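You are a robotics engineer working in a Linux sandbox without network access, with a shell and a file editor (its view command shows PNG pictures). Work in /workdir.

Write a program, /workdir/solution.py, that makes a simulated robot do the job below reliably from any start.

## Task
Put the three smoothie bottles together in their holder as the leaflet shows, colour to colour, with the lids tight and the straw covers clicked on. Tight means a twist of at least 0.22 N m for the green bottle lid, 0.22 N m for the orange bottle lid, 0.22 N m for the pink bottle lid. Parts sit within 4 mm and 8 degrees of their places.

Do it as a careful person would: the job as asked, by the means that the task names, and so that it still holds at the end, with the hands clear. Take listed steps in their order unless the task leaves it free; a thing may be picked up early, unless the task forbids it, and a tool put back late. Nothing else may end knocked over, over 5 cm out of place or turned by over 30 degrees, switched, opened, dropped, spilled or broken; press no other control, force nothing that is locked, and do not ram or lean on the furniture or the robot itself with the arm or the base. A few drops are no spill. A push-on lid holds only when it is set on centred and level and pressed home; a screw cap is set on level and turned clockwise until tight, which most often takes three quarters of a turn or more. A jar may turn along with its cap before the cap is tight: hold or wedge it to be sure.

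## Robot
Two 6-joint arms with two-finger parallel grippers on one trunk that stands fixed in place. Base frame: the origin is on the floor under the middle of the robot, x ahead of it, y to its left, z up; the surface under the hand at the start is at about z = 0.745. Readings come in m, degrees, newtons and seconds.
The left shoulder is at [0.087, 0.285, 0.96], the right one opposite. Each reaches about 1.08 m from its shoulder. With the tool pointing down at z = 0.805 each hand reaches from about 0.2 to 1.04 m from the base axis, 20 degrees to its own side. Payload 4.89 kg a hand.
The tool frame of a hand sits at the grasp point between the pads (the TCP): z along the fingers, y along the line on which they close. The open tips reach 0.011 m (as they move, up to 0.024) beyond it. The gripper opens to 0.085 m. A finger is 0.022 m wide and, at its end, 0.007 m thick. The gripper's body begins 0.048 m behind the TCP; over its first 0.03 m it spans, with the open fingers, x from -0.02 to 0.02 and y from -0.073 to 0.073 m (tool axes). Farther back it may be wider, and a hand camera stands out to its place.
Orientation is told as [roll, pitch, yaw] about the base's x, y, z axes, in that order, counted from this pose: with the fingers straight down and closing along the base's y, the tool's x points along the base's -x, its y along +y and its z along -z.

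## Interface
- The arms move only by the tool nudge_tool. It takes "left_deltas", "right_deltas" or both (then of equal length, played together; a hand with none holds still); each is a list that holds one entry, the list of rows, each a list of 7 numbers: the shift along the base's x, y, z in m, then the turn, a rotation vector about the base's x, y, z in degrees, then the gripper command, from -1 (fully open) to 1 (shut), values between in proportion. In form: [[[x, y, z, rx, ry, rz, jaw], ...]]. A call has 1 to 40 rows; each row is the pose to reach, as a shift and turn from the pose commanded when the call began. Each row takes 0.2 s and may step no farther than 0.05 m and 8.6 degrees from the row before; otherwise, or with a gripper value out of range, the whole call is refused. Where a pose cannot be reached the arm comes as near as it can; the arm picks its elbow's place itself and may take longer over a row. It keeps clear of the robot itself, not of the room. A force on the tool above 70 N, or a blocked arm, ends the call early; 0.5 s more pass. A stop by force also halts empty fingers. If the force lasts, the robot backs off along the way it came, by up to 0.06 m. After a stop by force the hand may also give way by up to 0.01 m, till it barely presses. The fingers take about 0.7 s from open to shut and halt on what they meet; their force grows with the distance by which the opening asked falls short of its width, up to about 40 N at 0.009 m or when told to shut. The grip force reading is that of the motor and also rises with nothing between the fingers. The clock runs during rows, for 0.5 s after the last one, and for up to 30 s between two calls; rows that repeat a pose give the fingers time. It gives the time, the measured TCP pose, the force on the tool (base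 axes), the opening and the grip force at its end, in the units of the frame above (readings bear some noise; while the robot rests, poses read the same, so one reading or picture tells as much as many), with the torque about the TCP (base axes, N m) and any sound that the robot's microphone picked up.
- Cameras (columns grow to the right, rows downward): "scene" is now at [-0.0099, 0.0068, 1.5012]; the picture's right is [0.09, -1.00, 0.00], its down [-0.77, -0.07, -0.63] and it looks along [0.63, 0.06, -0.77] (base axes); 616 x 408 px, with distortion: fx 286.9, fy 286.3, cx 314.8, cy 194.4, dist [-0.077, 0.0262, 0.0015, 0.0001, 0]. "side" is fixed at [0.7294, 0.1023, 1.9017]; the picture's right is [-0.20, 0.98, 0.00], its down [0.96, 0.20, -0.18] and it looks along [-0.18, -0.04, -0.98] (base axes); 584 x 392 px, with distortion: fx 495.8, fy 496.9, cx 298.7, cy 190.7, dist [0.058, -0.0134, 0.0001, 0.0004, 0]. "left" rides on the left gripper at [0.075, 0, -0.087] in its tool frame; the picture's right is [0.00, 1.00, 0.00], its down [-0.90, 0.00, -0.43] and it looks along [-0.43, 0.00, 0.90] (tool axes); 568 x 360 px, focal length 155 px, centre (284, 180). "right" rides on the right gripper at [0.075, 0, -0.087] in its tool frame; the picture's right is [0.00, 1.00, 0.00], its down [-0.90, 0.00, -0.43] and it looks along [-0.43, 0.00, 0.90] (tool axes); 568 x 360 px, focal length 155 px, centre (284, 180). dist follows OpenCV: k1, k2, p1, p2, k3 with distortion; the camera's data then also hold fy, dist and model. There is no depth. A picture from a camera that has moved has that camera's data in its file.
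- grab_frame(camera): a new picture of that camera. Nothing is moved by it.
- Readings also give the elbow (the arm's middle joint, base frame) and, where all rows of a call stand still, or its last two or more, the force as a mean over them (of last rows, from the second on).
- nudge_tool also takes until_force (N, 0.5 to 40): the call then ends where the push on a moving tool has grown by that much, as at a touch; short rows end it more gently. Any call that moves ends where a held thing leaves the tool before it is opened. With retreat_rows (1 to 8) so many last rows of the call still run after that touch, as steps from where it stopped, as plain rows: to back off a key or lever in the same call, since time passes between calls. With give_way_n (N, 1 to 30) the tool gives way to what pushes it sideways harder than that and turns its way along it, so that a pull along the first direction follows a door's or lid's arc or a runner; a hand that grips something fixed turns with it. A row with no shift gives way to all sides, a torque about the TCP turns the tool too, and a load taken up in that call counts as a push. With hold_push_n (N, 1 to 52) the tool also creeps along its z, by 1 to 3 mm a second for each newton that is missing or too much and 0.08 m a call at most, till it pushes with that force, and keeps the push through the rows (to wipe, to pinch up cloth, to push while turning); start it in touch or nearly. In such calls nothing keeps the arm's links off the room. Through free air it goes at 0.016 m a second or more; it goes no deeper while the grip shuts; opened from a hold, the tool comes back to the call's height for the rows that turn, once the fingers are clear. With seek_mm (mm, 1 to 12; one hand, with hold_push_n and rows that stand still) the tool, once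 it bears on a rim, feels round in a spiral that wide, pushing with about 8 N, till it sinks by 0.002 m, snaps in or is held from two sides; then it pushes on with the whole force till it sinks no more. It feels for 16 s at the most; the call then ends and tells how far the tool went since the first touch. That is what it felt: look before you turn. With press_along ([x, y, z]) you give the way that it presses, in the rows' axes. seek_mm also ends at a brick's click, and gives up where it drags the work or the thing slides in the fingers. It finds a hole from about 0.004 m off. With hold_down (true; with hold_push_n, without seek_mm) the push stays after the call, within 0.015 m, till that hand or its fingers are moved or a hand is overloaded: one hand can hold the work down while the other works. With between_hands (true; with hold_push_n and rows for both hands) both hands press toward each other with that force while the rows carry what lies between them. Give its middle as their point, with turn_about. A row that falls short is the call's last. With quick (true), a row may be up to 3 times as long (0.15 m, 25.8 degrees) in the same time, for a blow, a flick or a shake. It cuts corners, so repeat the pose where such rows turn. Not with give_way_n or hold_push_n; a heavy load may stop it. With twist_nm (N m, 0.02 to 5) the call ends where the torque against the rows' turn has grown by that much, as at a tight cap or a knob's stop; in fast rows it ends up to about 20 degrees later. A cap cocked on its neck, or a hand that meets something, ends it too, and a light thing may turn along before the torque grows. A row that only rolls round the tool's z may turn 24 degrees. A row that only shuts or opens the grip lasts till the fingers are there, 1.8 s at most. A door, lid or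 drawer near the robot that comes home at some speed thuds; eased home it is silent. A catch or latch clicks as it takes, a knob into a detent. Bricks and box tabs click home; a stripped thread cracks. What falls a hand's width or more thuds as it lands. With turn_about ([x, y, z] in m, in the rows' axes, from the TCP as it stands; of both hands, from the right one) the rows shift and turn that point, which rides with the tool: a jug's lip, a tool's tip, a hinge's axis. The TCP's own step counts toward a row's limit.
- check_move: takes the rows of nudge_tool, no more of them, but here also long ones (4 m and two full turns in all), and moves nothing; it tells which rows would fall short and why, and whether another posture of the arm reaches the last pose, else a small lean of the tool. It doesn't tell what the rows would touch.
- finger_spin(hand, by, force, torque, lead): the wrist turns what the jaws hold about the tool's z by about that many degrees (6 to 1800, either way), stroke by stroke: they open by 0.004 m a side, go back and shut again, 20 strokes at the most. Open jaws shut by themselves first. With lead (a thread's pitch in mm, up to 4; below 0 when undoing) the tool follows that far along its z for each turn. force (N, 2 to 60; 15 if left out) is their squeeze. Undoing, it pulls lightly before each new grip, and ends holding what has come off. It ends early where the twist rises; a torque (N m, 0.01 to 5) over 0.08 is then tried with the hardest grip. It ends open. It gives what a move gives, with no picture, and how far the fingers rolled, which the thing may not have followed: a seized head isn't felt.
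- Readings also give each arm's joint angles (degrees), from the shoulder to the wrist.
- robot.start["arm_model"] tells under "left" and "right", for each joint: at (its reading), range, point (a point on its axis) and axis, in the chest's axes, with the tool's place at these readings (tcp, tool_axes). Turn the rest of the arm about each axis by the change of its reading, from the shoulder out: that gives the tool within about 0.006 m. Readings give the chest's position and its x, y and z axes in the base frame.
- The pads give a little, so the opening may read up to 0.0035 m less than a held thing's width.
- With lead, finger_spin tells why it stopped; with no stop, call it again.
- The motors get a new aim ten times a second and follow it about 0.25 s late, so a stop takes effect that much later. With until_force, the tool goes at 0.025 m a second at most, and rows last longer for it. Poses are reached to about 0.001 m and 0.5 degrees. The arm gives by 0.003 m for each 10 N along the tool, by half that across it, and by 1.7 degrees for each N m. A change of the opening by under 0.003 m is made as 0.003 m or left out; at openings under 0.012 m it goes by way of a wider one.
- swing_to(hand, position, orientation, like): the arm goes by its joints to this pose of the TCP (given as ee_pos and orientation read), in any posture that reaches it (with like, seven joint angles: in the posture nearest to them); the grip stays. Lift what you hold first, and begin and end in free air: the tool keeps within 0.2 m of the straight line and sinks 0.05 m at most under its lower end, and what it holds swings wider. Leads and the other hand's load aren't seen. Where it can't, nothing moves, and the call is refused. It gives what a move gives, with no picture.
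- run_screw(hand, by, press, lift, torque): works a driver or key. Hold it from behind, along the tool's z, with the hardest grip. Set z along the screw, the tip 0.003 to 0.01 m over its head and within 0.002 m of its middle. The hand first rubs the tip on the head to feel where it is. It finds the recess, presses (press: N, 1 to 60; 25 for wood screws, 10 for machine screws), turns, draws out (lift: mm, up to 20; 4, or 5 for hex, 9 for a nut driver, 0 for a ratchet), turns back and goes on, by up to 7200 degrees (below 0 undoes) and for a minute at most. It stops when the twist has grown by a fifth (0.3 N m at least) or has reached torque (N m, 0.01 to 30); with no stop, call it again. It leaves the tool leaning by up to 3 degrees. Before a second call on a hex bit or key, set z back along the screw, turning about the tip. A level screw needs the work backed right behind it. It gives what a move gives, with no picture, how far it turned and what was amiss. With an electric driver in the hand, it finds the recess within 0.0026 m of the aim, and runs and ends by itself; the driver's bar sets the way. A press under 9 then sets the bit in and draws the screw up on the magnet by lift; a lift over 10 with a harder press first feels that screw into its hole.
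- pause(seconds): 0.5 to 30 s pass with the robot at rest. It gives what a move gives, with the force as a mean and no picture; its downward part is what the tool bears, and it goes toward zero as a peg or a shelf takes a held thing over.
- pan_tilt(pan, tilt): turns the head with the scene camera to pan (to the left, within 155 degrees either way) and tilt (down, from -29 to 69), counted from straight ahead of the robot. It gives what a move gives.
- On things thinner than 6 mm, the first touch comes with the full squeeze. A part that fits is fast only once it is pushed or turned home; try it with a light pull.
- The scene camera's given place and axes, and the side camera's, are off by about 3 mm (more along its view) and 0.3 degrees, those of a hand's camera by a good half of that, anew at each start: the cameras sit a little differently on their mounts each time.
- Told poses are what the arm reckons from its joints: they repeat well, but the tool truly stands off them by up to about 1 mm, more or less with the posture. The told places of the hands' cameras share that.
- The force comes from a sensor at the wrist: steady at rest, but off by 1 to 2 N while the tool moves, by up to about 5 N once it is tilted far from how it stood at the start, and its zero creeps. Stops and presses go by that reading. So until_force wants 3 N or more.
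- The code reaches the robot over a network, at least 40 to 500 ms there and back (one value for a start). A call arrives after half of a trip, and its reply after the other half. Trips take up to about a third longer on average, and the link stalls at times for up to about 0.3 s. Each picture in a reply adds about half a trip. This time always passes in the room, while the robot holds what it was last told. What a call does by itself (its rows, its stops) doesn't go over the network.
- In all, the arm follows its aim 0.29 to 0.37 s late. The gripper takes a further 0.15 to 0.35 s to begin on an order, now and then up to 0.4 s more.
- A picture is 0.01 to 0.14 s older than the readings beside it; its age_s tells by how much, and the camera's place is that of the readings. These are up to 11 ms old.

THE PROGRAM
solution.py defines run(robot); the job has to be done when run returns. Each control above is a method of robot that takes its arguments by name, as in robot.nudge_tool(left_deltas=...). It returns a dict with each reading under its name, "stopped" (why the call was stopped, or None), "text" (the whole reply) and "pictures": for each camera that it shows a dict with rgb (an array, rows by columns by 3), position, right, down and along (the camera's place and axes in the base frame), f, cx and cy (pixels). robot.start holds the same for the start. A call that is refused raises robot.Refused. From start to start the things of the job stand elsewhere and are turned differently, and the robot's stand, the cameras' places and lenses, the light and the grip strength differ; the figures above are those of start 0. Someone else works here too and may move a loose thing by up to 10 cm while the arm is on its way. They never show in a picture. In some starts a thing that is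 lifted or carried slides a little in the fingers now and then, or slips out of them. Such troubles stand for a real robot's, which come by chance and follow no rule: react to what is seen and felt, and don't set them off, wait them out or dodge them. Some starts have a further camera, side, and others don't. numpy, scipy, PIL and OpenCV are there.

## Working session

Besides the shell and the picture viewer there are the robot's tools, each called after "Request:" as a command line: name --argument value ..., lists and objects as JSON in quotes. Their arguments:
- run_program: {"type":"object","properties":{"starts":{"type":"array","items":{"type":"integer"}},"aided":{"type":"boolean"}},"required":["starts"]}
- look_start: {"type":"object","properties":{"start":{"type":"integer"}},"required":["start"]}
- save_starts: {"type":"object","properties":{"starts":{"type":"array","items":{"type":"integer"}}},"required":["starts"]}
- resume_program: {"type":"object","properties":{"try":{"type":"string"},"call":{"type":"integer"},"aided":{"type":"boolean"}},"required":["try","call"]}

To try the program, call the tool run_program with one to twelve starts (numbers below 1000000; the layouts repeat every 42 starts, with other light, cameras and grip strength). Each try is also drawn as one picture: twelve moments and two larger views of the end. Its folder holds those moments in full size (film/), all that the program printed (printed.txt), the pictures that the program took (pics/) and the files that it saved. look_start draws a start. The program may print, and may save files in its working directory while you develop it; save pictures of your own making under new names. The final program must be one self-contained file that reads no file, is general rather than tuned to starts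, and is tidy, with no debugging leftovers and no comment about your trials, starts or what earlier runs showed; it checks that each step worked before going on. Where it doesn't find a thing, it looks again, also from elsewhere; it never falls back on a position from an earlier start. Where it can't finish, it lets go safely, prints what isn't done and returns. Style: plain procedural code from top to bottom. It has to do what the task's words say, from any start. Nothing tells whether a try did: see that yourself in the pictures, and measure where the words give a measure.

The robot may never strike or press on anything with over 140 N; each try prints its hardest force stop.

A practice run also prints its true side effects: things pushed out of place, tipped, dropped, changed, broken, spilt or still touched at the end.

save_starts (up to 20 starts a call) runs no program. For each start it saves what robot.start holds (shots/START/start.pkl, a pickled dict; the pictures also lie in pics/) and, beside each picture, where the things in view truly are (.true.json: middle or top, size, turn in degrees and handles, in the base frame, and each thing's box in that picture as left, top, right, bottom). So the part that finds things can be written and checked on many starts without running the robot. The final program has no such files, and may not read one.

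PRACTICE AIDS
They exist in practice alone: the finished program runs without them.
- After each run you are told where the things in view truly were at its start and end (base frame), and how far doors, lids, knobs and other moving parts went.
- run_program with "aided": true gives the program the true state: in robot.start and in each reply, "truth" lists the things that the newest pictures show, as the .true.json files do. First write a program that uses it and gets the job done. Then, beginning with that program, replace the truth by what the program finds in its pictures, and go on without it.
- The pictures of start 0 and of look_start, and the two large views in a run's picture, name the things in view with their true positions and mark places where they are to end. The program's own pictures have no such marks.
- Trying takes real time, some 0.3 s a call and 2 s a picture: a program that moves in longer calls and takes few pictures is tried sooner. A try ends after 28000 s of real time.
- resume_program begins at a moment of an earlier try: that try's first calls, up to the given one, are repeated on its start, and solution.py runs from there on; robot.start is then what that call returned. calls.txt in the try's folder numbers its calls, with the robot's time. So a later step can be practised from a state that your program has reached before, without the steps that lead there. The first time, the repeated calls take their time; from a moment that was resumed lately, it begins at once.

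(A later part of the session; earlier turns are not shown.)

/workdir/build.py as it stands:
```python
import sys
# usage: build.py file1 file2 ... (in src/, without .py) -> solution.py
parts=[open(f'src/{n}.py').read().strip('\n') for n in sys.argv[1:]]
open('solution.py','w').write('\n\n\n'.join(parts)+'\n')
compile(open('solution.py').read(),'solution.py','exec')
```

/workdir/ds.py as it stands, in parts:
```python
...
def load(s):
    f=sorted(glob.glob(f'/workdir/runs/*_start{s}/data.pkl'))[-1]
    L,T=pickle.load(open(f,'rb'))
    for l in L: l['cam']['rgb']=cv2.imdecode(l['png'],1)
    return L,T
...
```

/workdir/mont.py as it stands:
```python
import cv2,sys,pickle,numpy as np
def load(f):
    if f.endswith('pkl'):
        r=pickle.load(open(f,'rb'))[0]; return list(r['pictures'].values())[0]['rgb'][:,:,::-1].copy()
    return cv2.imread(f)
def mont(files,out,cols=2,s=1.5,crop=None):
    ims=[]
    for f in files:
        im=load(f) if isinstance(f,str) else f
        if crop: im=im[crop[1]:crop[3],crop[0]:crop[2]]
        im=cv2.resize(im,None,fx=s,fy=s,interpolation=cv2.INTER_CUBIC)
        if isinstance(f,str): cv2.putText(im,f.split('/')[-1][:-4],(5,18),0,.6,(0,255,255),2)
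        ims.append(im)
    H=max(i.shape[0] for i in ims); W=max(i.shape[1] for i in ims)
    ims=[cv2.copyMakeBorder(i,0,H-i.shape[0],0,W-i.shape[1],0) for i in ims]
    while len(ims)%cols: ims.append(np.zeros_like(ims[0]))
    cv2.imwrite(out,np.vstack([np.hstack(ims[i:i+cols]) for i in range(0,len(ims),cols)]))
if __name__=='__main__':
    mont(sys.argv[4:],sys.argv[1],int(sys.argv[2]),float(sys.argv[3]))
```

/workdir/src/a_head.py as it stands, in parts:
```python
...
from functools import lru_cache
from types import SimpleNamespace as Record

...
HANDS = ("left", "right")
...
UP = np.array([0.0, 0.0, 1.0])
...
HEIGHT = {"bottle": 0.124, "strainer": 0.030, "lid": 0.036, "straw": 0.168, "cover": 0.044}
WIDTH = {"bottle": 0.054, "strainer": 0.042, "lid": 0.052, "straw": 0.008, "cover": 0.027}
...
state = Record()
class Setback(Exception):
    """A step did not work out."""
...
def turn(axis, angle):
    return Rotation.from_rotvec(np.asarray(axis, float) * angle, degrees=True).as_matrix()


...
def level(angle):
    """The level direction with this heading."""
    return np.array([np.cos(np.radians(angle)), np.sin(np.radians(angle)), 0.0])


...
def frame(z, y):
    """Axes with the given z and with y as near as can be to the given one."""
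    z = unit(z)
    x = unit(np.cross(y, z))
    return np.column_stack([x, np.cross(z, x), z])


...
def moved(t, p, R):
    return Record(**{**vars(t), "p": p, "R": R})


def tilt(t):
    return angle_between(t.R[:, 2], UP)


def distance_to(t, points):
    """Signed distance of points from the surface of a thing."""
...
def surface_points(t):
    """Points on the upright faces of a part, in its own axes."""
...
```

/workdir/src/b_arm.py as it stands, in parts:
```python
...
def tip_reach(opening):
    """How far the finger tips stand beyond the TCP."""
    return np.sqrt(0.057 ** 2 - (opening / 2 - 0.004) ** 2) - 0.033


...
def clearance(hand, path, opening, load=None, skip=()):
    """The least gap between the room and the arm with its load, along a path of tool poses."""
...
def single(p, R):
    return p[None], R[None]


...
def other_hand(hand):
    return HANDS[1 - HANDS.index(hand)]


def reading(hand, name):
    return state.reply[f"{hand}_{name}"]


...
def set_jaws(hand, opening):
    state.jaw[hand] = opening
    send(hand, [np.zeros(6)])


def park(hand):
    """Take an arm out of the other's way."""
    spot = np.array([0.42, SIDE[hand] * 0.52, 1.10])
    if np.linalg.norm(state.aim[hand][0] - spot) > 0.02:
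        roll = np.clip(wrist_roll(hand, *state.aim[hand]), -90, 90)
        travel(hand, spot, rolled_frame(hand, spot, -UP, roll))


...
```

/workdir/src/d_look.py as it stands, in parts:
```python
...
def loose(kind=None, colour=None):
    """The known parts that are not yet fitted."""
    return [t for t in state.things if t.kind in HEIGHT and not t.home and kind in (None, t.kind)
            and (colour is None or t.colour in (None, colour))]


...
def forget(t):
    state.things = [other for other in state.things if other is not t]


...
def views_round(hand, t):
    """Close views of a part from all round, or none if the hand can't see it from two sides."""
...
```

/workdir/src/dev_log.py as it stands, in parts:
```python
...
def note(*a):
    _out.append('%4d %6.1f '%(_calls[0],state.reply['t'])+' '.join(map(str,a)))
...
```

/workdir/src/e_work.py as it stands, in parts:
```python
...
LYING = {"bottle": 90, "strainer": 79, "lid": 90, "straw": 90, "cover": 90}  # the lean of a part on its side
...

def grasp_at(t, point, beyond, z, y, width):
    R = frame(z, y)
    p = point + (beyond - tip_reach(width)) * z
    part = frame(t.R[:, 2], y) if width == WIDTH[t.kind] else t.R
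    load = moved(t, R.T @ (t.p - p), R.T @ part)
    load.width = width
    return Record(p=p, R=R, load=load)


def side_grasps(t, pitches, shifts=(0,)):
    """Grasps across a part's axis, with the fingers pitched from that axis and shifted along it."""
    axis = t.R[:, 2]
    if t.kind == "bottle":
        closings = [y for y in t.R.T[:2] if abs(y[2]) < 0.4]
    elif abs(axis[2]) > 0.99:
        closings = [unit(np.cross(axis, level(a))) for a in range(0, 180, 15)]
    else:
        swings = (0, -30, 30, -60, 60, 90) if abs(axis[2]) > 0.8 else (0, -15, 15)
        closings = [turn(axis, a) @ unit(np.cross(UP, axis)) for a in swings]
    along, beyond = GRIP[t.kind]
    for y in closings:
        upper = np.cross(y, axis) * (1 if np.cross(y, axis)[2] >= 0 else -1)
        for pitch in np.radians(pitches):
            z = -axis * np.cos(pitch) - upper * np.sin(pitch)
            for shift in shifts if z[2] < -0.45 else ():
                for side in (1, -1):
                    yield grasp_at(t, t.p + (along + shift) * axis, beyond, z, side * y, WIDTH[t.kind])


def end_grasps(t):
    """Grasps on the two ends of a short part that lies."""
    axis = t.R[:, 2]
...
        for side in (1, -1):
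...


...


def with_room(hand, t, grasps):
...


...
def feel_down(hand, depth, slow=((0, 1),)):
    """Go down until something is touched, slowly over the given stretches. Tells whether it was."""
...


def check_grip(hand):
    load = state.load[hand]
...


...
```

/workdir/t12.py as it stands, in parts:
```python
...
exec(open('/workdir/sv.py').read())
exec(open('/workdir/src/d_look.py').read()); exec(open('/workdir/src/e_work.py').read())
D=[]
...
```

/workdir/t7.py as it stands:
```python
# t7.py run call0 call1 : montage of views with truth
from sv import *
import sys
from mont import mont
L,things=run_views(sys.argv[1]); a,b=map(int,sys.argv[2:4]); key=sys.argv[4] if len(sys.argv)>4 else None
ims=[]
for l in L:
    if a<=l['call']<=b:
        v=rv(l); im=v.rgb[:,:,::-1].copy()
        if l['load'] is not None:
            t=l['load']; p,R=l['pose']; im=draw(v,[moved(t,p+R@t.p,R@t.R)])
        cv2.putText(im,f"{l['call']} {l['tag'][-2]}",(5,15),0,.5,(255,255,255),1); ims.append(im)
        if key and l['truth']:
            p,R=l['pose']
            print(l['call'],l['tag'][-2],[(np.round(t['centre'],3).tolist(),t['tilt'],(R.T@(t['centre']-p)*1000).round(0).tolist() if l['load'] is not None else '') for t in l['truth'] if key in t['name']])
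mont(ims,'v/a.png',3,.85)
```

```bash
            for shift in shifts if z[2] < -0.45 else ():
                for side in (1, -1):
                    yield grasp_at(t, t.p + (along + shift) * axis, beyond, z, side * y, WIDTH[t.kind])


def end_grasps(t):
    """Grasps on the two ends of a short part that lies."""
    axis = t.R[:, 2]
    for lean in (0, 20, -20, 40, -40) if HEIGHT[t.kind] < 0.06 and abs(axis[2]) < 0.4 else ():
        for side in (1, -1):
            yield grasp_at(t, t.p, 0.004, -turn(axis, lean) @ frame(axis, UP)[:, 1], side * axis, HEIGHT[t.kind])


def righting(t):
    """The lean to which a part is turned next on its way to standing, and the grasps for that."""
    lean = tilt(t)
    if lean < 45:
        return 0, side_grasps(t, (0, 15, -15, 30, -30))
    if lean < 115:
        return 0, side_grasps(t, lean - np.array([30, 38, 45, 52, 60]))
    return 30 if lean < 155 else LYING[t.kind], side_grasps(t, lean - np.array([40, 50, 58]))


def carrying(t):
    """Grasps of a part that only serve to take it elsewhere."""
    shifts = {"bottle": (0, -0.03, -0.055), "cover": (0, 0.01, -0.01)}.get(t.kind, (0,))
    yield from side_grasps(t, tilt(t) + np.array([-20, 0, 20, 40]), shifts)
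    yield from end_grasps(t)


def with_room(hand, t, grasps):
    """Those of the grasps that the hand has room for, each with its opening and its worth."""
    for grasp in grasps:
        p, R, width = grasp.p, grasp.R, grasp.load.width
        shut = clearance(hand, single(p, R), width, skip=[t])
        for spare in (0.016, 0.008) if shut >= ROOM else ():
            way_in = stretch(hand, (p + 0.07 * UP, R), (p, R), 0.01)
            gap = min(shut, clearance(hand, way_in, width + spare, skip=[t]))
            if gap >= ROOM and clearance(hand, way_in, width + spare) > 0.002:
                slant = angle_between(R[:, 2], -UP) + angle_between(grasp.load.R[:, 2], -UP)
                roll = abs(wrist_roll(hand, p, R) - wrist_roll(hand, *state.aim[hand]))
                grasp.opening = width + spare
                grasp.hover = p + (0.05 if t.kind == "bottle" else 0.035) * UP
                grasp.worth = min(gap, 0.008) + 0.3 * spare - 0.01 * abs(R[2, 1]) - 5e-5 * slant - 1e-5 * roll
                yield grasp
                break


def best_grasps(hand, t, grasps):
    """The few best grasps that the hand can get to."""
    ranked = sorted(with_room(hand, t, grasps), key=lambda grasp: -grasp.worth)
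    return (grasp for grasp in ranked[:8] if route(hand, state.aim[hand], (grasp.hover, grasp.R), grasp.opening))


def holding_pose(load, p, R):
    """The tool's pose that brings what it holds to this pose."""
    tool = R @ load.R.T
    return p - tool @ load.p, tool


def leaning(R, lean):
    """The nearest turn of a part at which its axis leans so much."""
    axis = R[:, 2]
    return turn(unit(np.cross(UP, axis)), lean - angle_between(axis, UP)) @ R


def free_spots(t):
    """Level places for a part on the board or the table, with room round them, the handiest first."""
    board = state.board
    points = corners(np.arange(-0.08, 0.15, 0.02), np.arange(-0.52, 0.53, 0.02), (0,))
    edge = np.abs((np.abs(points[:, :2]) - board.boxes[0, 3:5]).max(1))
    points = points[edge > WIDTH[t.kind] / 2 + 0.015] + board.p + 0.03 * UP
    others = [other for other in state.things if other is not board and other is not t]
    room = np.min([distance_to(other, points) for other in others], 0) - WIDTH[t.kind] / 2
    room = np.minimum(room, distance_to(state.holder, points) - 0.05)
    worth = np.minimum(room, 0.07) - 0.15 * np.linalg.norm((points - t.p)[:, :2], axis=1)
    spots = []
    for i in np.argsort(-worth):
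        if room[i] > 0.025 and len(spots) < 8 and all(np.linalg.norm(points[i] - spot) > 0.05 for spot in spots):
            spots.append(points[i])
    return spots


def leads_on(hand, t, placed):
    """Whether the hand would have room to go on with a part, if it were placed so."""
    things = state.things
    state.things = [other for other in things if other is not t] + [placed]
    grasps = side_grasps(placed, (0,)) if tilt(placed) < 45 else righting(placed)[1]
    possible = any(grasp.worth > 0.002 for grasp in with_room(hand, placed, grasps))
    state.things = things
    return possible


def resting_pose(hand, t, load, start, lean):
    """A tool pose that sets a load down with this lean, where the work on it can go on."""
    R = leaning(start[1] @ load.R, lean)
    wide = load.width + 0.016
    for spot in free_spots(t):
        places = [rested(moved(load, spot, turn(UP, yaw) @ R)) for yaw in range(0, 360, 20)]
        poses = [(*holding_pose(load, placed.p, placed.R), placed) for placed in places]
        poses.sort(key=lambda pose: angle_between(pose[1][:, 2], start[1][:, 2]) + 0.3 * abs(wrist_roll(hand, *pose[:2])))
        for p, tool, placed in poses:
            way_down = stretch(hand, (p + 0.10 * UP, tool), (p + 0.012 * UP, tool), 0.02)
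            if (clearance(hand, single(p, tool), load.width, skip=[t]) > 0.004
                    and clearance(hand, way_down, wide, skip=[t]) > 0.015
                    and clearance(hand, single(p + 0.02 * UP, tool), wide, load, [t]) > 0.015
                    and leads_on(hand, t, placed)
                    and route(hand, start, (p + 0.025 * UP, tool), load.width, load, [t])):
                return p, tool
    return None


def plan_shift(hand, t):
    """A grasp and a resting pose that stand a part up, or else bring it to where that can be done."""
    options = [righting(t)]
    if tilt(t) > 45:
        options.append((LYING[t.kind] if tilt(t) < 115 else tilt(t), carrying(t)))
    for lean, grasps in options:
        for grasp in best_grasps(hand, t, grasps):
            rest = resting_pose(hand, t, grasp.load, (grasp.p + 0.02 * UP, grasp.R), lean)
            if rest:
                return grasp, rest
    return None


def seat_turn(hand, load, colour):
    """The best turn at which the hand can bring its load to its seat."""
    seat = seated(load.kind, colour)
    stack = [t for t in state.things if np.linalg.norm((t.p - seat.p)[:2]) < 0.02 and t is not state.holder]
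    found = []
    for yaw in (90, -90, 0, 180) if load.kind == "bottle" else range(0, 360, 15):
        R = turn(UP, yaw) @ seat.R
        p, tool = holding_pose(load, seat.p, R)
        gap = clearance(hand, single(p, tool), load.width + 0.014, skip=stack)
        high = p + (HEIGHT[load.kind] + 0.03) * UP
        if gap > ROOM and clearance(hand, single(high - tool[:, 0] * CAMERA[0], tool), 0.03, skip=stack) > ROOM:
            roll = wrist_roll(hand, p, tool)
            awkward = abs(roll + 135) if load.kind == "lid" else 0.1 * abs(roll - wrist_roll(hand, *state.aim[hand]))
            found.append((min(gap, 0.015) - 0.0001 * awkward, R))
    return max(found, key=lambda item: item[0])[1] if found else None


def plan_fit(hand, t, colour):
    """A grasp from above with which a standing part can be fitted."""
    grasps = best_grasps(hand, t, side_grasps(t, (0,))) if tilt(t) < 8 else ()
    return next((grasp for grasp in grasps if seat_turn(hand, grasp.load, colour) is not None), None)


def hemmed_in(t):
    """Whether the parts that are fitted before it will leave no room to take this one."""
    things = state.things
    earlier = KINDS[:KINDS.index(t.kind)]
    stacks = [seated(kind, colour) for kind in (*earlier, t.kind) for colour in COLOURS]
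    for stack in stacks:
        stack.boxes = stack.boxes + (0, 0, 0, 0.006, 0.006, 0.006, 0)
    state.things = [other for other in things if other.kind not in earlier] + stacks
    free = any(plan_shift(hand, t) for hand in HANDS)
    state.things = things
    return not free


# ---------------------------------------------------------------- taking and setting down

def feel_down(hand, depth, slow=((0, 1),)):
    """Go down until something is touched, slowly over the given stretches. Tells whether it was."""
    p, R = state.aim[hand]
    steps = [0.0]
    while steps[-1] < depth:
        near = any(low - 0.004 <= steps[-1] <= high for low, high in slow)
        steps.append(min(depth, steps[-1] + (0.002 if near else 0.005)))
    return follow(hand, (p - np.outer(steps[1:], UP), np.array([R] * (len(steps) - 1))), until_force=4)


def rise(hand, height):
    if go_straight(hand, state.aim[hand][0] + height * UP):
        raise Setback(f"the {hand} hand was stopped while it rose")


def held_thing(hand):
    p, R = tool_pose(hand)
    load = state.load[hand]
    return moved(load, p + R @ load.p, R @ load.R)


def seen_in_hand(hand, view):
    """The held part as the view shows it, in the tool's axes."""
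    t = held_thing(hand)
    p, R = view.tool
    fit = refine(t, [view], (0.003, 0, 0), (0, 4, 0), axes=frame(t.p - view.p, R[:, 1]))
    return moved(fit, R.T @ (fit.p - p), R.T @ fit.R)


def gripping(hand, width):
    return abs(reading(hand, "opening") - width + 0.001) < 0.0035


def check_grip(hand):
    load = state.load[hand]
    if not gripping(hand, load.width):
        raise Setback(f"the {load.kind} has slipped")


def check_load(hand, view):
    """Make sure that the held part sits in the fingers as it did when it was gripped."""
    check_grip(hand)
    if state.load[hand].kind == "straw":
        return
    then, now = state.first_seen, seen_in_hand(hand, view)
    slide = np.linalg.norm(now.p - then.p + MARK[now.kind] * (now.R[:, 2] - then.R[:, 2]))
    swing = angle_between(now.R[:, 2], then.R[:, 2])
    note("in hand", now.kind, round(slide * 1000, 1), round(swing, 1), round(now.share, 2))
    if max(slide / 0.0023, swing / 6) * state.strictness ** 2 > 1:
        raise Setback(f"the {now.kind} has slid in the fingers")


def grip(hand, t, grasp):
    """Close the fingers on a part, after a last look whether it is still there."""
    way_down = stretch(hand, (grasp.hover + 0.1 * UP, grasp.R), (grasp.hover, grasp.R), 0.01)
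    roomy = clearance(hand, way_down, FULL_OPEN) > 0.008 and way_to(hand, grasp.hover, grasp.R)
    state.jaw[hand] = FULL_OPEN if roomy else grasp.opening
    travel(hand, grasp.hover, grasp.R)
    fit = refine(t, [take_view(hand)], (0.003, 0.003, 0), 0, 8)
    note("before grasp", t.kind, (fit.p - t.p).round(4) * 1000, round(fit.share, 2), "lean", round(angle_between(grasp.R[:, 2], -UP)), grasp.opening)
    if plainness(fit) < 0.5 or np.linalg.norm(fit.p - t.p) * state.strictness > 0.007:
        raise Setback(f"the {t.kind} has moved")
    set_jaws(hand, grasp.opening)
    if feel_down(hand, grasp.hover[2] - grasp.p[2], ()) and tool_pose(hand)[0][2] > grasp.p[2] + 0.002:
        raise Setback(f"the fingers met something on their way to the {t.kind}")
    set_jaws(hand, max(grasp.load.width - 0.012, 0))
    note("gripped", t.kind, reading(hand, "opening"), reading(hand, "grasp_force"), reading(hand, "ft_force"))
    if not gripping(hand, grasp.load.width):
        set_jaws(hand, grasp.opening)
        raise Setback(f"the fingers did not get the {t.kind}")
    p, R = tool_pose(hand)
    offset = R.T @ (t.p - p)
    offset[1] = grasp.load.p[1]
    slant = turn((0, 1, 0), turn_vector(R.T @ grasp.R)[1])
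    state.load[hand] = moved(grasp.load, offset, slant @ grasp.load.R)
    forget(t)


def take(hand, t, grasp):
    """Grip a part and lift it clear."""
    grip(hand, t, grasp)
    state.first_seen = seen_in_hand(hand, take_view(hand))
    rise(hand, 0.07 if t.kind == "straw" else 0.02)
    check_grip(hand)


def let_go(hand):
    """Open the fingers and draw them up, clear of the part. Gives the part as it was left."""
    t = held_thing(hand)
    state.load[hand] = None
    state.things.append(t)
    set_jaws(hand, t.width + 0.014)
    rise(hand, max(highest_z(t) + 0.04 - state.aim[hand][0][2], 0.03))
    set_jaws(hand, FULL_OPEN)
    return t


def set_down(hand, p, R):
    """Bring the held part to a resting pose, feel for the table and leave it there."""
    travel(hand, p + 0.025 * UP, R)
    check_grip(hand) if gripping(hand, state.load[hand].width) else None
    feel_down(hand, 0.037, ((0.015, 1),))
    note("set down", round((tool_pose(hand)[0][2] - p[2]) * 1000, 1))
    t = let_go(hand)
    t.p = rested(t).p


def put_away(hand):
    """Set down whatever the hand still holds, and bring the hand into free air."""
    load = state.load[hand]
    if load and reading(hand, "opening") < state.jaw[hand] + 0.002:
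        note("LOST", load.kind, held_thing(hand).p.round(3))
        state.load[hand], state.lost = None, True
    elif load:
        t = held_thing(hand)
        rests = (resting_pose(hand, t, load, state.aim[hand], lean) for lean in (0, LYING[t.kind]))
        rest = next(filter(None, rests), None)
        if not rest:
            raise Setback(f"there is no place to set the {t.kind} down")
        set_down(hand, *rest)
    if clearance(hand, single(*state.aim[hand]), state.jaw[hand]) < 0.015:
        rise(hand, 0.06)
    state.jaw[hand] = FULL_OPEN


# ---------------------------------------------------------------- fitting

# How high over the table the rim is that a part goes into or over.
ENTRY = {"bottle": 0.062, "strainer": 0.141, "lid": 0.149, "straw": 0.166, "cover": 0.189}
# How far over its seat a part may be when a light push takes it no farther.
SLACK = {"bottle": 0.006, "strainer": 0.009, "lid": 0.011, "straw": 0.012, "cover": 0.008}
# Where a part is tried, in mm along the tool's x and y, one after the other.
PECKS = [(0, 0), (1.5, 0), (-1.5, 0), (0, 1.4), (0, -1.4), (3, 0), (-3, 0), (1.5, 1.5), (-1.5, -1.5),
         (1.5, -1.5), (-1.5, 1.5), (4.5, 0), (-4.5, 0), (0, 2.8), (0, -2.8)]
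THREAD = 550  # how far a lid turns from set on to tight
PITCH = 0.004
TIGHT = 0.35  # N m


def aim(hand, colour):
    """Look at the seat from straight above. Gives its middle and the turn for the held part."""
    load = state.load[hand]
    for _ in range(3):
        R = seat_turn(hand, load, colour)
        if R is None:
            raise Setback(f"the {hand} hand has no room at the {colour} pocket")
        face = seated(top_face(colour), colour)
        travel(hand, *overhead_pose(hand, at_height(face.p, TABLE_Z + ENTRY[load.kind]), R @ load.R.T))
        view = take_view(hand)
        check_load(hand, view)
        if follow_holder([view], False):
            fit = refine(seated(face.kind, colour), [view], (0.002, 0.002, 0), (0, 0, face.kind == "pocket"))
            note("aim", load.kind, fit.p.round(4), round(fit.share, 2), ((fit.p - face.p) * 1000).round(1), round(heading(fit.R[:, 0]) - heading(face.R[:, 0]), 1))
            if plainness(fit) > 1 and np.linalg.norm(fit.p - face.p) < 0.006:
                return fit.p, fit.R @ face.R.T @ R
        spots = state.holder.p + corners((0.07,), (-0.06, 0.06), (0,))
        follow_holder([view] + [view for spot in spots for view in look_from_above(hand, spot, 0)], True)
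    raise Setback(f"the seat for the {load.kind} is not to be seen")


def bring_over(hand, p, R):
    """Bring the held part's lower end to a point, and make good what the arm is off by."""
    load = state.load[hand]
    half = HEIGHT[load.kind] / 2
    go_straight(hand, *holding_pose(load, p + half * UP, R))
    for _ in range(2):
        t = held_thing(hand)
        miss = (p - t.p + half * t.R[:, 2]) * (1, 1, 0)
        if np.linalg.norm(miss) < 0.0005:
            return
        go_straight(hand, state.aim[hand][0] + 0.7 * miss)


def lower_in(hand, middle, R):
    """Lower the held part into its seat, trying round about if it meets a rim."""
    load = state.load[hand]
    start = at_height(middle, TABLE_Z + ENTRY[load.kind] + 0.006)
    seat_z = TABLE_Z + SEAT[load.kind]
    travel(hand, *holding_pose(load, start + (HEIGHT[load.kind] / 2 + 0.018) * UP, R))
    check_load(hand, take_view(hand))
    for x, y in PECKS:
        bring_over(hand, start + R @ load.R.T @ (x, y, 0) * (0.001, 0.001, 0), R)
        check_grip(hand)
        depth = held_thing(hand).p[2] - seat_z
        touched = feel_down(hand, depth + 0.004, ((0, 0.011), (depth - SLACK[load.kind], 1)))
        check_grip(hand)
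        over = held_thing(hand).p[2] - seat_z
        note("lowered", load.kind, (x, y), touched, round(over * 1000, 1), reading(hand, "ft_force"))
        if over < SLACK[load.kind]:
            return
        rise(hand, depth - over)
    raise Setback(f"the {load.kind} does not go in")


def press(hand, force, angles, **options):
    """Press down while the tool rolls clockwise through these angles, then ease off.

    Gives whether the twist stopped it, and how far it rolled.
    """
    axis = state.aim[hand][1][:, 2]
    before = wrist_roll(hand, *tool_pose(hand))
    send(hand, [(0, 0, 0, *(axis * a)) for a in angles], hold_push_n=force, **options)
    tight = "torque" in str(state.reply["stopped"])
    note("press", force, tight, round(wrist_roll(hand, *tool_pose(hand)) - before), round(held_thing(hand).p[2], 4), reading(hand, "ft_force"), reading(hand, "ft_torque"))
    if reading(hand, "ft_force")[2] > 4:
        send(hand, [(0, 0, 0.0003 * reading(hand, "ft_force")[2], 0, 0, 0)])
    state.aim[hand] = tool_pose(hand)
    return tight, wrist_roll(hand, *state.aim[hand]) - before


def grip_anew(hand, middle, turned, roll):
    """Let go of a lid that has been turned so far, roll the wrist to a new angle and grip it again."""
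    load, shut = state.load[hand], state.jaw[hand]
    set_jaws(hand, load.width + 0.010)
    state.aim[hand] = tool_pose(hand)
    height = TABLE_Z + SEAT["lid"] + max(THREAD - turned, 0) / 360 * PITCH
    p = at_height(middle, height + GRIP["lid"][0] - GRIP["lid"][1] + tip_reach(load.width))
    now = wrist_roll(hand, *state.aim[hand])
    R = rolled_frame(hand, p, -UP, now)
    go_straight(hand, p, R)
    angles = np.linspace(0, np.clip(roll - now, -240, 240), 13)[1:]
    send(hand, [(0, 0, 0, 0, 0, -a) for a in angles])
    state.aim[hand] = state.aim[hand][0], turn(UP, -angles[-1]) @ state.aim[hand][1]
    set_jaws(hand, shut)
    load.p, load.R = np.array([0, 0, p[2] - height]), TOOL_DOWN
    check_grip(hand)


def screw_on(hand, middle):
    """Turn the lid down stroke by stroke, then tighten it while pressing the holder on to the board."""
    turned = 0
    for _ in range(8):
        if wrist_roll(hand, *state.aim[hand]) > 90:
            grip_anew(hand, middle, turned, -140)
        stroke = min(240, 140 - wrist_roll(hand, *state.aim[hand]))
        stopped, angle = press(hand, 12, np.linspace(0, stroke, int(stroke / 12) + 2), twist_nm=0.15)
        turned += angle
        if stopped:
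            tight, angle = press(hand, 20, [0, 0, 0, *range(2, 20, 2)], twist_nm=TIGHT)
            turned += angle
            if tight and turned > 200:
                return
            if tight:
                raise Setback("the lid is cocked")
    raise Setback("the lid finds no thread")


def click_on(hand):
    """Press the cover home, till it is heard to click."""
    for force in (25, 45):
        press(hand, force, [0] * 10)
        if state.clicked:
            return
    raise Setback("the cover does not click")


def mark_fitted(kind, colour):
    t = seated(kind, colour)
    t.home = colour
    state.things.append(t)


def look_at_seat(hand, kind, colour):
    """Look from all round whether a part is on its seat, and note it if it is."""
    face = seated(FACE[kind], colour)
    views = views_round(hand, face)
    if not views:
        raise Setback(f"the {colour} pocket can't be seen from two sides")
    follow_holder(views, True)
    face = seated(FACE[kind], colour)
    fit = refine(face, views, 0.003, 0 if kind == "straw" else 4)
    note("at seat", kind, ((fit.p - face.p) * 1000).round(1), round(tilt(fit), 1), round(fit.share, 2))
    return plainness(fit) > 1 and np.linalg.norm(fit.p - face.p) < 0.0045 and tilt(fit) < 8


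def finish(hand, colour, middle):
    """Fasten the held part on its seat, let go, and make sure by sight that it stays there."""
    kind = state.load[hand].kind
    try:
        if kind == "lid":
            screw_on(hand, middle)
        if kind == "cover":
            click_on(hand)
    finally:
        t = let_go(hand)
    forget(t)
    mark_fitted(kind, colour)
    face = seated(FACE[kind], colour)
    fit = refine(moved(face, at_height(middle, face.p[2]), face.R), [take_view(hand)], (0.003, 0.003, 0), 0)
    note("seated", kind, ((fit.p - middle)[:2] * 1000).round(1), round(fit.share, 2))
    if plainness(fit) < 1 or np.linalg.norm((fit.p - middle)[:2]) > 0.004:
        if not look_at_seat(hand, kind, colour):
            state.things[-1].home = None
            raise Setback(f"the {kind} does not sit in its place")


def on_seat(t, colour):
    miss = t.p - seated(t.kind, colour).p
    return np.linalg.norm(miss[:2]) < 0.005 and abs(miss[2]) < SLACK[t.kind] and tilt(t) < 8


def next_step(t, colour):
    """Fit a part if it can be taken from above, or else bring it nearer to that."""
    for hand in HANDS if 2 * t.p[1] + state.holder.p[1] > 0 else HANDS[::-1]:
        park(other_hand(hand))
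        if not study(hand, t):
            continue
        state.clicked = False
        grasp = plan_fit(hand, t, colour) if colour else None
        if grasp and on_seat(t, colour):
            grip(hand, t, grasp)
            return finish(hand, colour, t.p)
        if grasp:
            take(hand, t, grasp)
            middle, R = aim(hand, colour)
            lower_in(hand, middle, R)
            return finish(hand, colour, middle)
        plan = plan_shift(hand, t)
        if plan:
            take(hand, t, plan[0])
            return set_down(hand, *plan[1])
    raise Setback(f"there is no room to take the {t.kind}")


# ---------------------------------------------------------------- the job

def survey():
    find_holder()
    views = overview(0, 0)
    find_furniture(views)
    find_parts(views, missing())


def search_again(kind, colour):
    """Look over the table anew, from other places, and at the seat of the part whose turn it is."""
    count = state.searches = state.searches + 1
    views = overview((0, 70, -70)[count % 3], (0.04, -0.04)[count % 2])
    follow_holder(views, True)
    keep_track(views, loose())
    find_parts(views, missing(), state.doubted if count % 3 else ())
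    state.lost = False
    t = seated(kind, colour)
    if (kind, t.colour) in missing():
        hand = HANDS[int(t.p[1] < 0)]
        park(other_hand(hand))
        if not look_at_seat(hand, kind, colour):
            raise Setback(f"a {kind} is not to be found")
        state.things.append(t)
        t.home = None if kind in ("lid", "cover") else colour


def advance(kind, colour):
    """Do the next thing that brings a part of this kind to the pocket of this colour."""
    seat = seated(kind, colour)
    if state.lost or not loose(kind, colour):
        search_again(kind, colour)
    else:
        next_step(min(loose(kind, colour), key=lambda t: np.linalg.norm(t.p - seat.p)), colour)


def attempt(step, *arguments):
    """Try a step from a clean start. Tells whether it went through."""
    try:
        for hand in HANDS:
            put_away(hand)
        step(*arguments)
        return True
    except Setback as setback:
        note("SETBACK", step.__name__, *[a for a in arguments if isinstance(a, str)], setback, "|", state.reply["stopped"])
        return False


def assemble(kind):
    """Fit the three parts of one kind, turning to the one that has given least trouble."""
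    before = KINDS[:KINDS.index(kind)]
    trouble = {colour: 0 for colour in COLOURS if all(fitted(other, colour) for other in before)}
    while trouble:
        colour = min(trouble, key=lambda name: trouble[name] // 3)
        state.strictness = max(1 - 0.08 * trouble[colour], 0.6)
        trouble[colour] += 0.4 if attempt(advance, kind, colour) else 1
        if fitted(kind, colour) or trouble[colour] > 9:
            del trouble[colour]
    state.strictness = 1.0


def make_room(kind):
    """Take the parts for later steps away from where they would be hemmed in."""
    for t in loose():
        if (t.kind in KINDS[KINDS.index(kind) + 1:] and t.kind != "straw" and any(t is other for other in state.things)
                and distance_to(state.holder, t.p) < 0.15 and hemmed_in(t)):
            note("hemmed in", t.kind, t.colour)
            attempt(next_step, t, None)


def run(robot):
    wake(robot)
    if not any(attempt(survey) for _ in range(2)):
        print("Nothing is done: the holder was not found.")
        return
    for hand in HANDS[::-1]:
        any(attempt(calibrate, hand) for _ in range(3))
    for kind in KINDS:
        make_room(kind)
        assemble(kind)
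    for hand in HANDS:
        attempt(park, hand)
    for kind in KINDS:
        for colour in COLOURS:
            if not fitted(kind, colour):
                print(f"Not done: the {kind} at the {colour} pocket.")
E
python - <<'E'
s=open('/workdir/src/a_head.py').read()
s=s.replace('''UP = np''','''KINDS = ("bottle", "strainer", "lid", "straw", "cover")
PAINTED = ("bottle", "lid", "cover")
UP = np''',1)
open('/workdir/src/a_head.py','w').write(s)
s=open('/workdir/src/b_arm.py').read()
s=s.replace('''    state.reply = state.robot.nudge_tool(**{f"{hand}_deltas": [rows]}, **options)
''','''    try:
        state.reply = state.robot.nudge_tool(**{f"{hand}_deltas": [rows]}, **options)
    except state.robot.Refused as refusal:
        raise Setback(f"a move was refused: {refusal}")
    state.clicked |= any(line.startswith("heard") and ("snap" in line or "click" in line)
                         for line in state.reply["text"].splitlines())
''')
a=s.index('def travel'); b=s.index('def set_jaws')
s=s[:a]+'''def way_to(hand, p, R):
    load = state.load[hand]
    return route(hand, state.aim[hand], (p, R), load.width if load else state.jaw[hand], load)


def travel(hand, p, R):
    """Go to a pose through free air, with whatever the hand holds."""
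    poses = way_to(hand, p, R)
    if poses is None:
        raise Setback(f"the {hand} arm has no free way")
    if follow(hand, through(hand, poses)):
        raise Setback(f"the {hand} arm was stopped on its way")


'''+s[b:]
s=s.rstrip()+'''
    state.doubted, state.searches, state.strictness = [], 0, 1.0
    state.lost = state.clicked = False
'''
open('/workdir/src/b_arm.py','w').write(s)
s=open('/workdir/src/c_sight.py').read()
s=s.replace('''ring(4, -38), ring(4, 84)''','''ring(4, -84), ring(4, 84)''')
s=s.replace('''"lid": -0.005, "cover": 0.0}''','''"lid": -0.005, "straw": 0.0, "cover": 0.0}''')
open('/workdir/src/c_sight.py','w').write(s)
s=open('/workdir/src/dev_log.py').read()
s=s.replace("sum(t.fitted for t in state.things)","sum(bool(t.home) for t in state.things)")
open('/workdir/src/dev_log.py','w').write(s)
E
cat > t6.py <<'E'
# offline planner test on all layouts, random headings: t6.py seed starts...
import os; os.environ['OMP_NUM_THREADS']='1'; os.environ['OPENBLAS_NUM_THREADS']='1'
import sys,time,collections; from tab import truth
for n in ('a_head','b_arm','c_sight','d_look','e_work'): exec(compile(open(f'/workdir/src/{n}.py').read(),n,'exec'))
def note(*a):
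    if a[0] in('SETBACK','hemmed in'): out.append(' '.join(map(str,a[:-2] if a[0]=='SETBACK' else a)))
def kind_of(n): return 'cover' if 'cover' in n else 'lid' if 'lid' in n else 'bottle' if 'smoothie' in n else 'strainer' if 'insert' in n else 'straw' if 'steel' in n else None
def follow(hand,path,**k): state.aim[hand]=path[0][-1],path[1][-1]; return False
def tool_pose(hand): return state.aim[hand]
def take_view(hand): return 1
def set_jaws(hand,o): state.jaw[hand]=o
def reading(hand,n): return state.load[hand].width if state.load[hand] else 0
def study(hand,t): return bool(views_round(hand,t))
def take(hand,t,g):
    roomy=clearance(hand,stretch(hand,(g.hover+.1*UP,g.R),(g.hover,g.R),.01),FULL_OPEN)>.008 and way_to(hand,g.hover,g.R)
    state.jaw[hand]=FULL_OPEN if roomy else g.opening; travel(hand,g.hover,g.R); forget(t); state.load[hand]=g.load; state.jaw[hand]=0; state.aim[hand]=g.p+(.07 if t.kind=='straw' else .02)*UP,g.R
def set_down(hand,p,R):
    travel(hand,p+.025*UP,R); state.aim[hand]=p,R; w=state.load[hand].width; t=let_go(hand); b=believed(t); t.p,t.R=b.p,b.R; steps[t.uid]+='S' if tilt(t)<8 else 'R' if w==WIDTH[t.kind] else 'E'
def aim(hand,colour):
    l=state.load[hand]; R=seat_turn(hand,l,colour); pt=at_height(seated(l.kind,colour).p,TABLE_Z+ENTRY[l.kind]); travel(hand,*overhead_pose(hand,pt,R@l.R.T)); return pt,R
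def lower_in(hand,pt,R):
    l=state.load[hand]; travel(hand,*holding_pose(l,pt+(HEIGHT[l.kind]/2+.023)*UP,R)); state.aim[hand]=holding_pose(l,at_height(pt,TABLE_Z+SEAT[l.kind]),R)
def finish(hand,colour,m): t=let_go(hand); forget(t); mark_fitted(t.kind,colour); steps[t.uid]+='F'
def search_again(*a): raise Setback('search')
seed=int(sys.argv[1]); C=collections.Counter()
for s in map(int,sys.argv[2:]):
    rng=np.random.default_rng(s+100*seed); T=truth(s); H=at_height(np.mean([t['centre'] for t in T if 'steel' in t['name']],0)-[.145,0,0],0)
    state.aim={h:(np.array([.42,SIDE[h]*.52,1.1]),TOOL_DOWN) for h in HANDS}; state.load={h:None for h in HANDS}; state.jaw={h:FULL_OPEN for h in HANDS}
    state.holder=thing('holder',H+[0,0,.782]); state.board=thing('board',H+[.045,0,.751]); state.lost=False; state.strictness=1; state.reply={'stopped':None}
    base=[thing("mount", (0.02, 0, 0.78)),state.holder,state.board,thing('stand',H+[.145,0,.7795]),thing("wall", H+(0,-0.88, 1)),thing("wall", H+(0.70,0,1), turn(UP, 90))]
    parts=[]; steps=collections.defaultdict(str)
    for t in T:
        k=kind_of(t['name'])
        if not k: continue
        c=t['name'].split()[0]; c=c if c in COLOURS else None
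        best=None
        for i in range(60):
            o=thing(k,t['centre'],turn(UP,t['yaw'] if t['tilt']==0 else rng.uniform(0,360))@turn((0,1,0),t['tilt']),c)
            P=surface_points(o)@o.R.T+o.p; pen=min(distance_to(b,P).min() for b in base+parts) if k!='straw' else 0
            if best is None or pen>best[0]: best=pen,o
            if pen>-.001: break
        best[1].uid=f"{k} {c} {(best[1].p-H).round(3)[:2]} tilt {t['tilt']}"; parts.append(best[1])
    lf=[t for t in T if 'leaflet' in t['name']]
    for i in range(200):
        L=thing('leaflet',lf[0]['centre'],turn(UP,lf[0]['yaw']+90)) if lf else thing('leaflet',H+[rng.uniform(.33,.37),rng.uniform(-.1,.1),.8775],turn(UP,rng.uniform(-6,6)))
        if min(distance_to(L,surface_points(o)@o.R.T+o.p).min() for o in parts)>.012: break
    state.things=base+[L]+parts; t0=time.time(); out=[]; uids=[p.uid for p in parts]
    for kind in KINDS: make_room(kind); assemble(kind)
    for u in uids: C[u.split()[0]+' '+steps[u]]+=1
    odd=[u+' '+steps[u] for u in uids if steps[u] not in('F','SF','RSF','ESF')]
    if odd or out or len(uids)<15: print(s,len(uids),'H',H[:2].round(2),odd,dict(collections.Counter(out)),'%.0fs'%(time.time()-t0),flush=True)
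print(sorted(C.items()))
E
time python t6.py 0 0 1 2
```

```text
2 15 H [ 0.56 -0.08] [] {'hemmed in lid pink': 1} 10s
[('bottle F', 4), ('bottle RSF', 2), ('bottle SF', 3), ('cover ESF', 2), ('cover RSF', 1), ('cover SF', 6), ('lid F', 6), ('lid SF', 3), ('strainer F', 6), ('strainer SF', 3), ('straw F', 9)]
real	0m23.748s
user	0m23.567s
sys	0m0.116s
```

```bash
cd /workdir
(python t6.py 0 $(seq 3 22) > v/o1.txt & python t6.py 0 $(seq 23 41) > v/o2.txt; wait); cat v/o1.txt v/o2.txt
```

```text
6 15 H [ 0.56 -0.03] [] {'hemmed in cover orange': 1} 9s
7 15 H [0.56 0.02] [] {'hemmed in cover orange': 4, 'SETBACK next_step there is no room to take the cover': 4} 7s
8 15 H [0.46 0.07] ['cover green [ 0.125 -0.402] tilt 90 ', 'cover orange [ 0.18  -0.045] tilt 90 '] {'hemmed in cover orange': 4, 'SETBACK next_step there is no room to take the cover': 4, 'SETBACK advance cover green there is no room to take the cover': 7, 'SETBACK advance cover orange there is no room to take the cover': 10, 'SETBACK advance cover green the left arm has no free way': 3} 14s
10 15 H [0.41 0.02] [] {'hemmed in cover orange': 1} 7s
13 15 H [ 0.61 -0.03] ['cover orange [0.095 0.009] tilt 90 RRSF'] {'hemmed in cover orange': 1} 9s
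18 15 H [0.41 0.02] ['cover orange [0.152 0.097] tilt 90 '] {'hemmed in cover orange': 4, 'SETBACK next_step there is no room to take the cover': 4, 'SETBACK advance cover orange there is no room to take the cover': 10} 10s
[('bottle F', 45), ('bottle RSF', 4), ('bottle SF', 11), ('cover ', 3), ('cover ESF', 12), ('cover RRSF', 1), ('cover RSF', 7), ('cover SF', 37), ('lid F', 37), ('lid SF', 23), ('strainer F', 40), ('strainer RSF', 1), ('strainer SF', 19), ('straw F', 60)]
23 15 H [0.51 0.07] ['cover pink [ 0.159 -0.164] tilt 90 RRSF'] {'hemmed in cover orange': 1} 8s
25 15 H [0.56 0.07] [] {'hemmed in cover orange': 1} 9s
31 15 H [ 0.61 -0.08] ['cover orange [ 0.108 -0.003] tilt 90 ', 'cover pink [ 0.23  -0.274] tilt 90 '] {'hemmed in cover orange': 4, 'SETBACK next_step there is no room to take the cover': 4, 'SETBACK advance cover orange there is no room to take the cover': 10, 'SETBACK advance cover pink there is no room to take the cover': 10} 17s
34 15 H [0.46 0.07] ['cover orange [0.072 0.015] tilt 90 '] {'hemmed in cover orange': 4, 'SETBACK next_step there is no room to take the cover': 4, 'SETBACK advance cover orange there is no room to take the cover': 10} 14s
37 15 H [ 0.56 -0.03] ['cover orange [0.091 0.017] tilt 90 EESF'] {'hemmed in cover orange': 1} 8s
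40 15 H [0.56 0.07] ['cover orange [ 0.198 -0.017] tilt 90 RESF', 'cover pink [ 0.24  -0.263] tilt 90 RRSF'] {} 8s
41 15 H [0.56 0.02] [] {'hemmed in cover orange': 1, 'SETBACK next_step there is no room to take the cover': 1} 11s
[('bottle F', 43), ('bottle RSF', 2), ('bottle SF', 12), ('cover ', 3), ('cover EESF', 1), ('cover ESF', 10), ('cover RESF', 1), ('cover RRSF', 2), ('cover RSF', 12), ('cover SF', 28), ('lid F', 36), ('lid SF', 21), ('strainer F', 47), ('strainer RSF', 2), ('strainer SF', 8), ('straw F', 57)]
```

```bash
cd /workdir && cat > t6d.py <<'E'
import sys
src=open('t6.py').read()
exec(src)
for t in loose():
    print(t.uid,'axis',t.R[:,2].round(2),'near',[(o.kind,round(1000*distance_to(o,surface_points(t)@t.R.T+t.p).min())) for o in state.things if o is not t and distance_to(o,t.p)<.07])
    for hand in HANDS:
        park(other_hand(hand))
        for name,g in (('right',righting(t)[1]),('carry',carrying(t))):
            g=list(g); r=list(with_room(hand,t,g)); b=list(best_grasps(hand,t,g))
            print('  ',hand,name,len(g),len(r),len(b),'best shut %.1f'%(1000*max(clearance(hand,single(x.p,x.R),x.load.width,skip=[t]) for x in g)),len(views_round(hand,t)))
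E
python t6d.py 0 8 | tail -n 10;python t6d.py 0 31 | tail -n 10;python t6d.py 0 34 | tail -n 5;python t6d.py 0 18 | tail -n 5
```

```text
cover green [ 0.125 -0.402] tilt 90 axis [-0.95  0.31  0.  ] near [('board', 3)]
   left right 30 0 0 best shut -1.0 4
   left carry 82 0 0 best shut 2.4 4
   right right 30 0 0 best shut -1.0 4
   right carry 82 2 2 best shut 2.9 4
cover orange [ 0.18  -0.045] tilt 90 axis [0.05 1.   0.  ] near [('board', 0), ('stand', -1)]
   left right 30 0 0 best shut -2.7 4
   left carry 82 0 0 best shut 1.3 4
   right right 30 0 0 best shut -2.7 4
   right carry 82 0 0 best shut 1.3 4
cover orange [ 0.108 -0.003] tilt 90 axis [-0.1 -1.   0. ] near [('holder', 53), ('board', 1), ('stand', 0)]
   left right 30 0 0 best shut -3.9 4
   left carry 82 0 0 best shut 1.7 4
   right right 30 0 0 best shut -2.2 4
   right carry 82 0 0 best shut 1.7 4
cover pink [ 0.23  -0.274] tilt 90 axis [-0.48 -0.88  0.  ] near [('board', 3)]
   left right 30 0 0 best shut -1000.0 0
   left carry 82 0 0 best shut -1000.0 0
   right right 30 0 0 best shut 1.3 4
   right carry 82 1 1 best shut 5.5 4
cover orange [0.072 0.015] tilt 90 axis [ 0.69 -0.72  0.  ] near [('holder', 8), ('board', 1), ('stand', 27), ('bottle', 44), ('bottle', 20), ('straw', 48)]
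   left right 30 0 0 best shut -1.7 4
   left carry 82 0 0 best shut 3.7 4
   right right 30 0 0 best shut -0.8 4
   right carry 82 0 0 best shut 3.7 4
cover orange [0.152 0.097] tilt 90 axis [1.   0.05 0.  ] near [('board', 0), ('stand', -1)]
   left right 30 0 0 best shut -2.7 4
   left carry 82 0 0 best shut 1.7 4
   right right 30 0 0 best shut -2.7 4
   right carry 82 0 0 best shut 1.7 4
```

```bash
cd /workdir && python - <<'E'
s=open('src/e_work.py').read()
a=s.index('def grasp_at'); b=s.index('def side_grasps')
s=s[:a]+'''def grasp_at(t, point, beyond, z, y, width):
    """A tool pose with the finger tips so far beyond a point, and the part in the tool's axes."""
    R = frame(z, y)
    p = point + (beyond - tip_reach(width)) * z
    load = moved(t, R.T @ (t.p - p), R.T @ t.R)
    load.width = width
    return Record(p=p, R=R, load=load, narrowest=width, worth=0)


'''+s[b:]
a=s.index('def end_grasps'); b=s.index('def righting')
s=s[:a]+'''def end_grasps(t):
    """Grasps of a short part that lies: on its two ends or askew, and off its middle if need be."""
    if HEIGHT[t.kind] > 0.06 or abs(t.R[2, 2]) > 0.4:
        return
    for skew, lean, offset, beyond, side in product(
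            (0, 20, -20, 40, -40, 60, -60), (0, 20, -20, 40, -40), (0, 0.005, -0.005), (0.004, -0.002), (1, -1)):
        y = turn(UP, skew) @ t.R[:, 2]
        width = np.abs(level(skew)[:2]) @ (HEIGHT[t.kind], WIDTH[t.kind])
        point = t.p + offset * np.cross(UP, y)
        grasp = grasp_at(t, point, beyond, -turn(y, lean) @ frame(y, UP)[:, 1], side * y, width)
        grasp.narrowest = min(HEIGHT[t.kind], WIDTH[t.kind])
        grasp.worth = 0.5 * beyond - 0.3 * abs(offset) - 1e-4 * abs(skew)
        yield grasp


'''+s[b:]
a=s.index('def carrying'); b=s.index('def with_room')
s=s[:a]+s[b:]
s=s.replace("grasp.worth = min(gap, 0.008)","grasp.worth += min(gap, 0.008)")
s=s.replace('''        options.append((LYING[t.kind] if tilt(t) < 115 else tilt(t), carrying(t)))
''','''        lean = LYING[t.kind] if tilt(t) < 115 else tilt(t)
        shifts = {"bottle": (0, -0.03, -0.055), "cover": (0, 0.01, -0.01)}.get(t.kind, (0,))
        options += [(lean, side_grasps(t, tilt(t) + np.array([-20, 0, 20, 40]), shifts)), (lean, end_grasps(t))]
''')
s=s.replace('''    set_jaws(hand, max(grasp.load.width - 0.012, 0))
''','''    set_jaws(hand, 0)
''')
s=s.replace('''    if not gripping(hand, grasp.load.width):
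''','''    width = np.clip(reading(hand, "opening") + 0.001, grasp.narrowest, grasp.load.width)
    if not gripping(hand, width):
''')
s=s.replace('''    forget(t)


def take(''','''    state.load[hand].width = width
    forget(t)


def take(''')
s=s.replace('''reading(hand, "opening") < state.jaw[hand] + 0.002:''','''reading(hand, "opening") < 0.003:''')
s=s.replace('''    check_grip(hand) if gripping(hand, state.load[hand].width) else None
''','')
s=s.replace('''    load, shut = state.load[hand], state.jaw[hand]
''','''    load = state.load[hand]
''').replace("set_jaws(hand, shut)","set_jaws(hand, 0)")
s=s.replace('''    feel_down(hand, 0.037, ((0.015, 1),))
    note("set down"''','''    feel_down(hand, 0.037, ((0.015, 1),))
    if reading(hand, "opening") < 0.003:
        raise Setback(f"the {state.load[hand].kind} has slipped")
    note("set down"''')
open('src/e_work.py','w').write(s)
s=open('src/a_head.py').read()
s=s.replace("from types import","from itertools import product\nfrom types import")
open('src/a_head.py','w').write(s)
s=open('t6d.py').read().replace("carrying(t)","end_grasps(t)")
open('t6d.py','w').write(s)
E
(python t6d.py 0 8 ;python t6d.py 0 31) > v/o1.txt & (python t6d.py 0 34 ;python t6d.py 0 18 ) > v/o2.txt; wait; cat v/o1.txt v/o2.txt | grep -v "^\[("
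```

```text
(no output)
```

```bash
cd /workdir && (python t6.py 1 $(seq 0 20) > v/o1.txt & python t6.py 1 $(seq 21 41) > v/o2.txt; wait); cat v/o1.txt v/o2.txt; python build.py a_head b_arm c_sight d_look e_work dev_log; python -m pyflakes solution.py 2>&1 | head
```

```text
2 15 H [ 0.56 -0.08] [] {'hemmed in lid orange': 1} 17s
20 15 H [0.46 0.02] ['cover pink [ 0.288 -0.209] tilt 90 RRRRRRRRRRRRRRRRRRRRRRR'] {} 16s
[('bottle F', 45), ('bottle RSF', 4), ('bottle SF', 14), ('cover ESF', 9), ('cover RRRRRRRRRRRRRRRRRRRRRRR', 1), ('cover RSF', 12), ('cover SF', 41), ('lid F', 39), ('lid SF', 24), ('strainer F', 43), ('strainer RSF', 2), ('strainer SF', 18), ('straw F', 63)]
21 15 H [ 0.51 -0.03] ['cover orange [ 0.08  -0.039] tilt 90 ERSF'] {} 12s
28 15 H [0.56 0.02] ['cover pink [ 0.171 -0.18 ] tilt 90 RRSF'] {} 18s
36 15 H [0.56 0.07] ['cover pink [ 0.187 -0.159] tilt 90 RRSF'] {} 7s
[('bottle F', 47), ('bottle SF', 16), ('cover ERSF', 1), ('cover ESF', 8), ('cover RRSF', 2), ('cover RSF', 17), ('cover SF', 35), ('lid F', 41), ('lid SF', 22), ('strainer F', 50), ('strainer RSF', 1), ('strainer SF', 12), ('straw F', 63)]
python3.13: No module named pyflakes
```

```bash
cd /workdir && python - <<'E'
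s=open('src/e_work.py').read()
s=s.replace("possible = any(grasp.worth > 0.002 for grasp in with_room(hand, placed, grasps))","possible = any(grasp.worth > 0.002 for grasp in best_grasps(hand, placed, grasps))")
s=s.replace('''    for spot in free_spots(t):
        places''','''    for spot in free_spots(t):
        if abs(lean - tilt(t)) < 20 < lean and np.linalg.norm((spot - t.p)[:2]) < 0.06:
            continue
        places''')
open('src/e_work.py','w').write(s)
E
(python t6.py 1 20 21 28 > v/o1.txt & python t6.py 1 36 2 > v/o2.txt; wait); cat v/o1.txt v/o2.txt; python build.py a_head b_arm c_sight d_look e_work dev_log; python - <<'E'
import ast,builtins
src=open('/workdir/solution.py').read(); tree=ast.parse(src)
names={n.id for n in ast.walk(tree) if isinstance(n,ast.Name) and isinstance(n.ctx,ast.Store)}|{n.name for n in ast.walk(tree) if isinstance(n,(ast.FunctionDef,ast.ClassDef))}|{a.arg for n in ast.walk(tree) if isinstance(n,ast.arguments) for a in n.args+[x for x in (n.vararg,n.kwarg) if x]}|{(a.asname or a.name) for n in ast.walk(tree) if isinstance(n,(ast.Import,ast.ImportFrom)) for a in n.names}|{n.name for n in ast.walk(tree) if isinstance(n,ast.ExceptHandler)}
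print({n.id for n in ast.walk(tree) if isinstance(n,ast.Name)}-names-set(dir(builtins)))
E
grep -n "\.fitted\|\.pocket\b" src/*.py | grep -v dev_collect
```

```text
20 15 H [0.46 0.02] ['cover pink [ 0.288 -0.209] tilt 90 RRSF'] {} 15s
21 15 H [ 0.51 -0.03] ['cover orange [ 0.08  -0.039] tilt 90 ERSF'] {} 13s
[('bottle F', 7), ('bottle SF', 2), ('cover ERSF', 1), ('cover ESF', 1), ('cover RRSF', 1), ('cover RSF', 3), ('cover SF', 3), ('lid F', 6), ('lid SF', 3), ('strainer F', 6), ('strainer RSF', 1), ('strainer SF', 2), ('straw F', 9)]
2 15 H [ 0.56 -0.08] [] {'hemmed in lid orange': 1} 18s
[('bottle F', 4), ('bottle RSF', 1), ('bottle SF', 1), ('cover ESF', 1), ('cover RSF', 2), ('cover SF', 3), ('lid F', 5), ('lid SF', 1), ('strainer F', 5), ('strainer SF', 1), ('straw F', 6)]
set()
```

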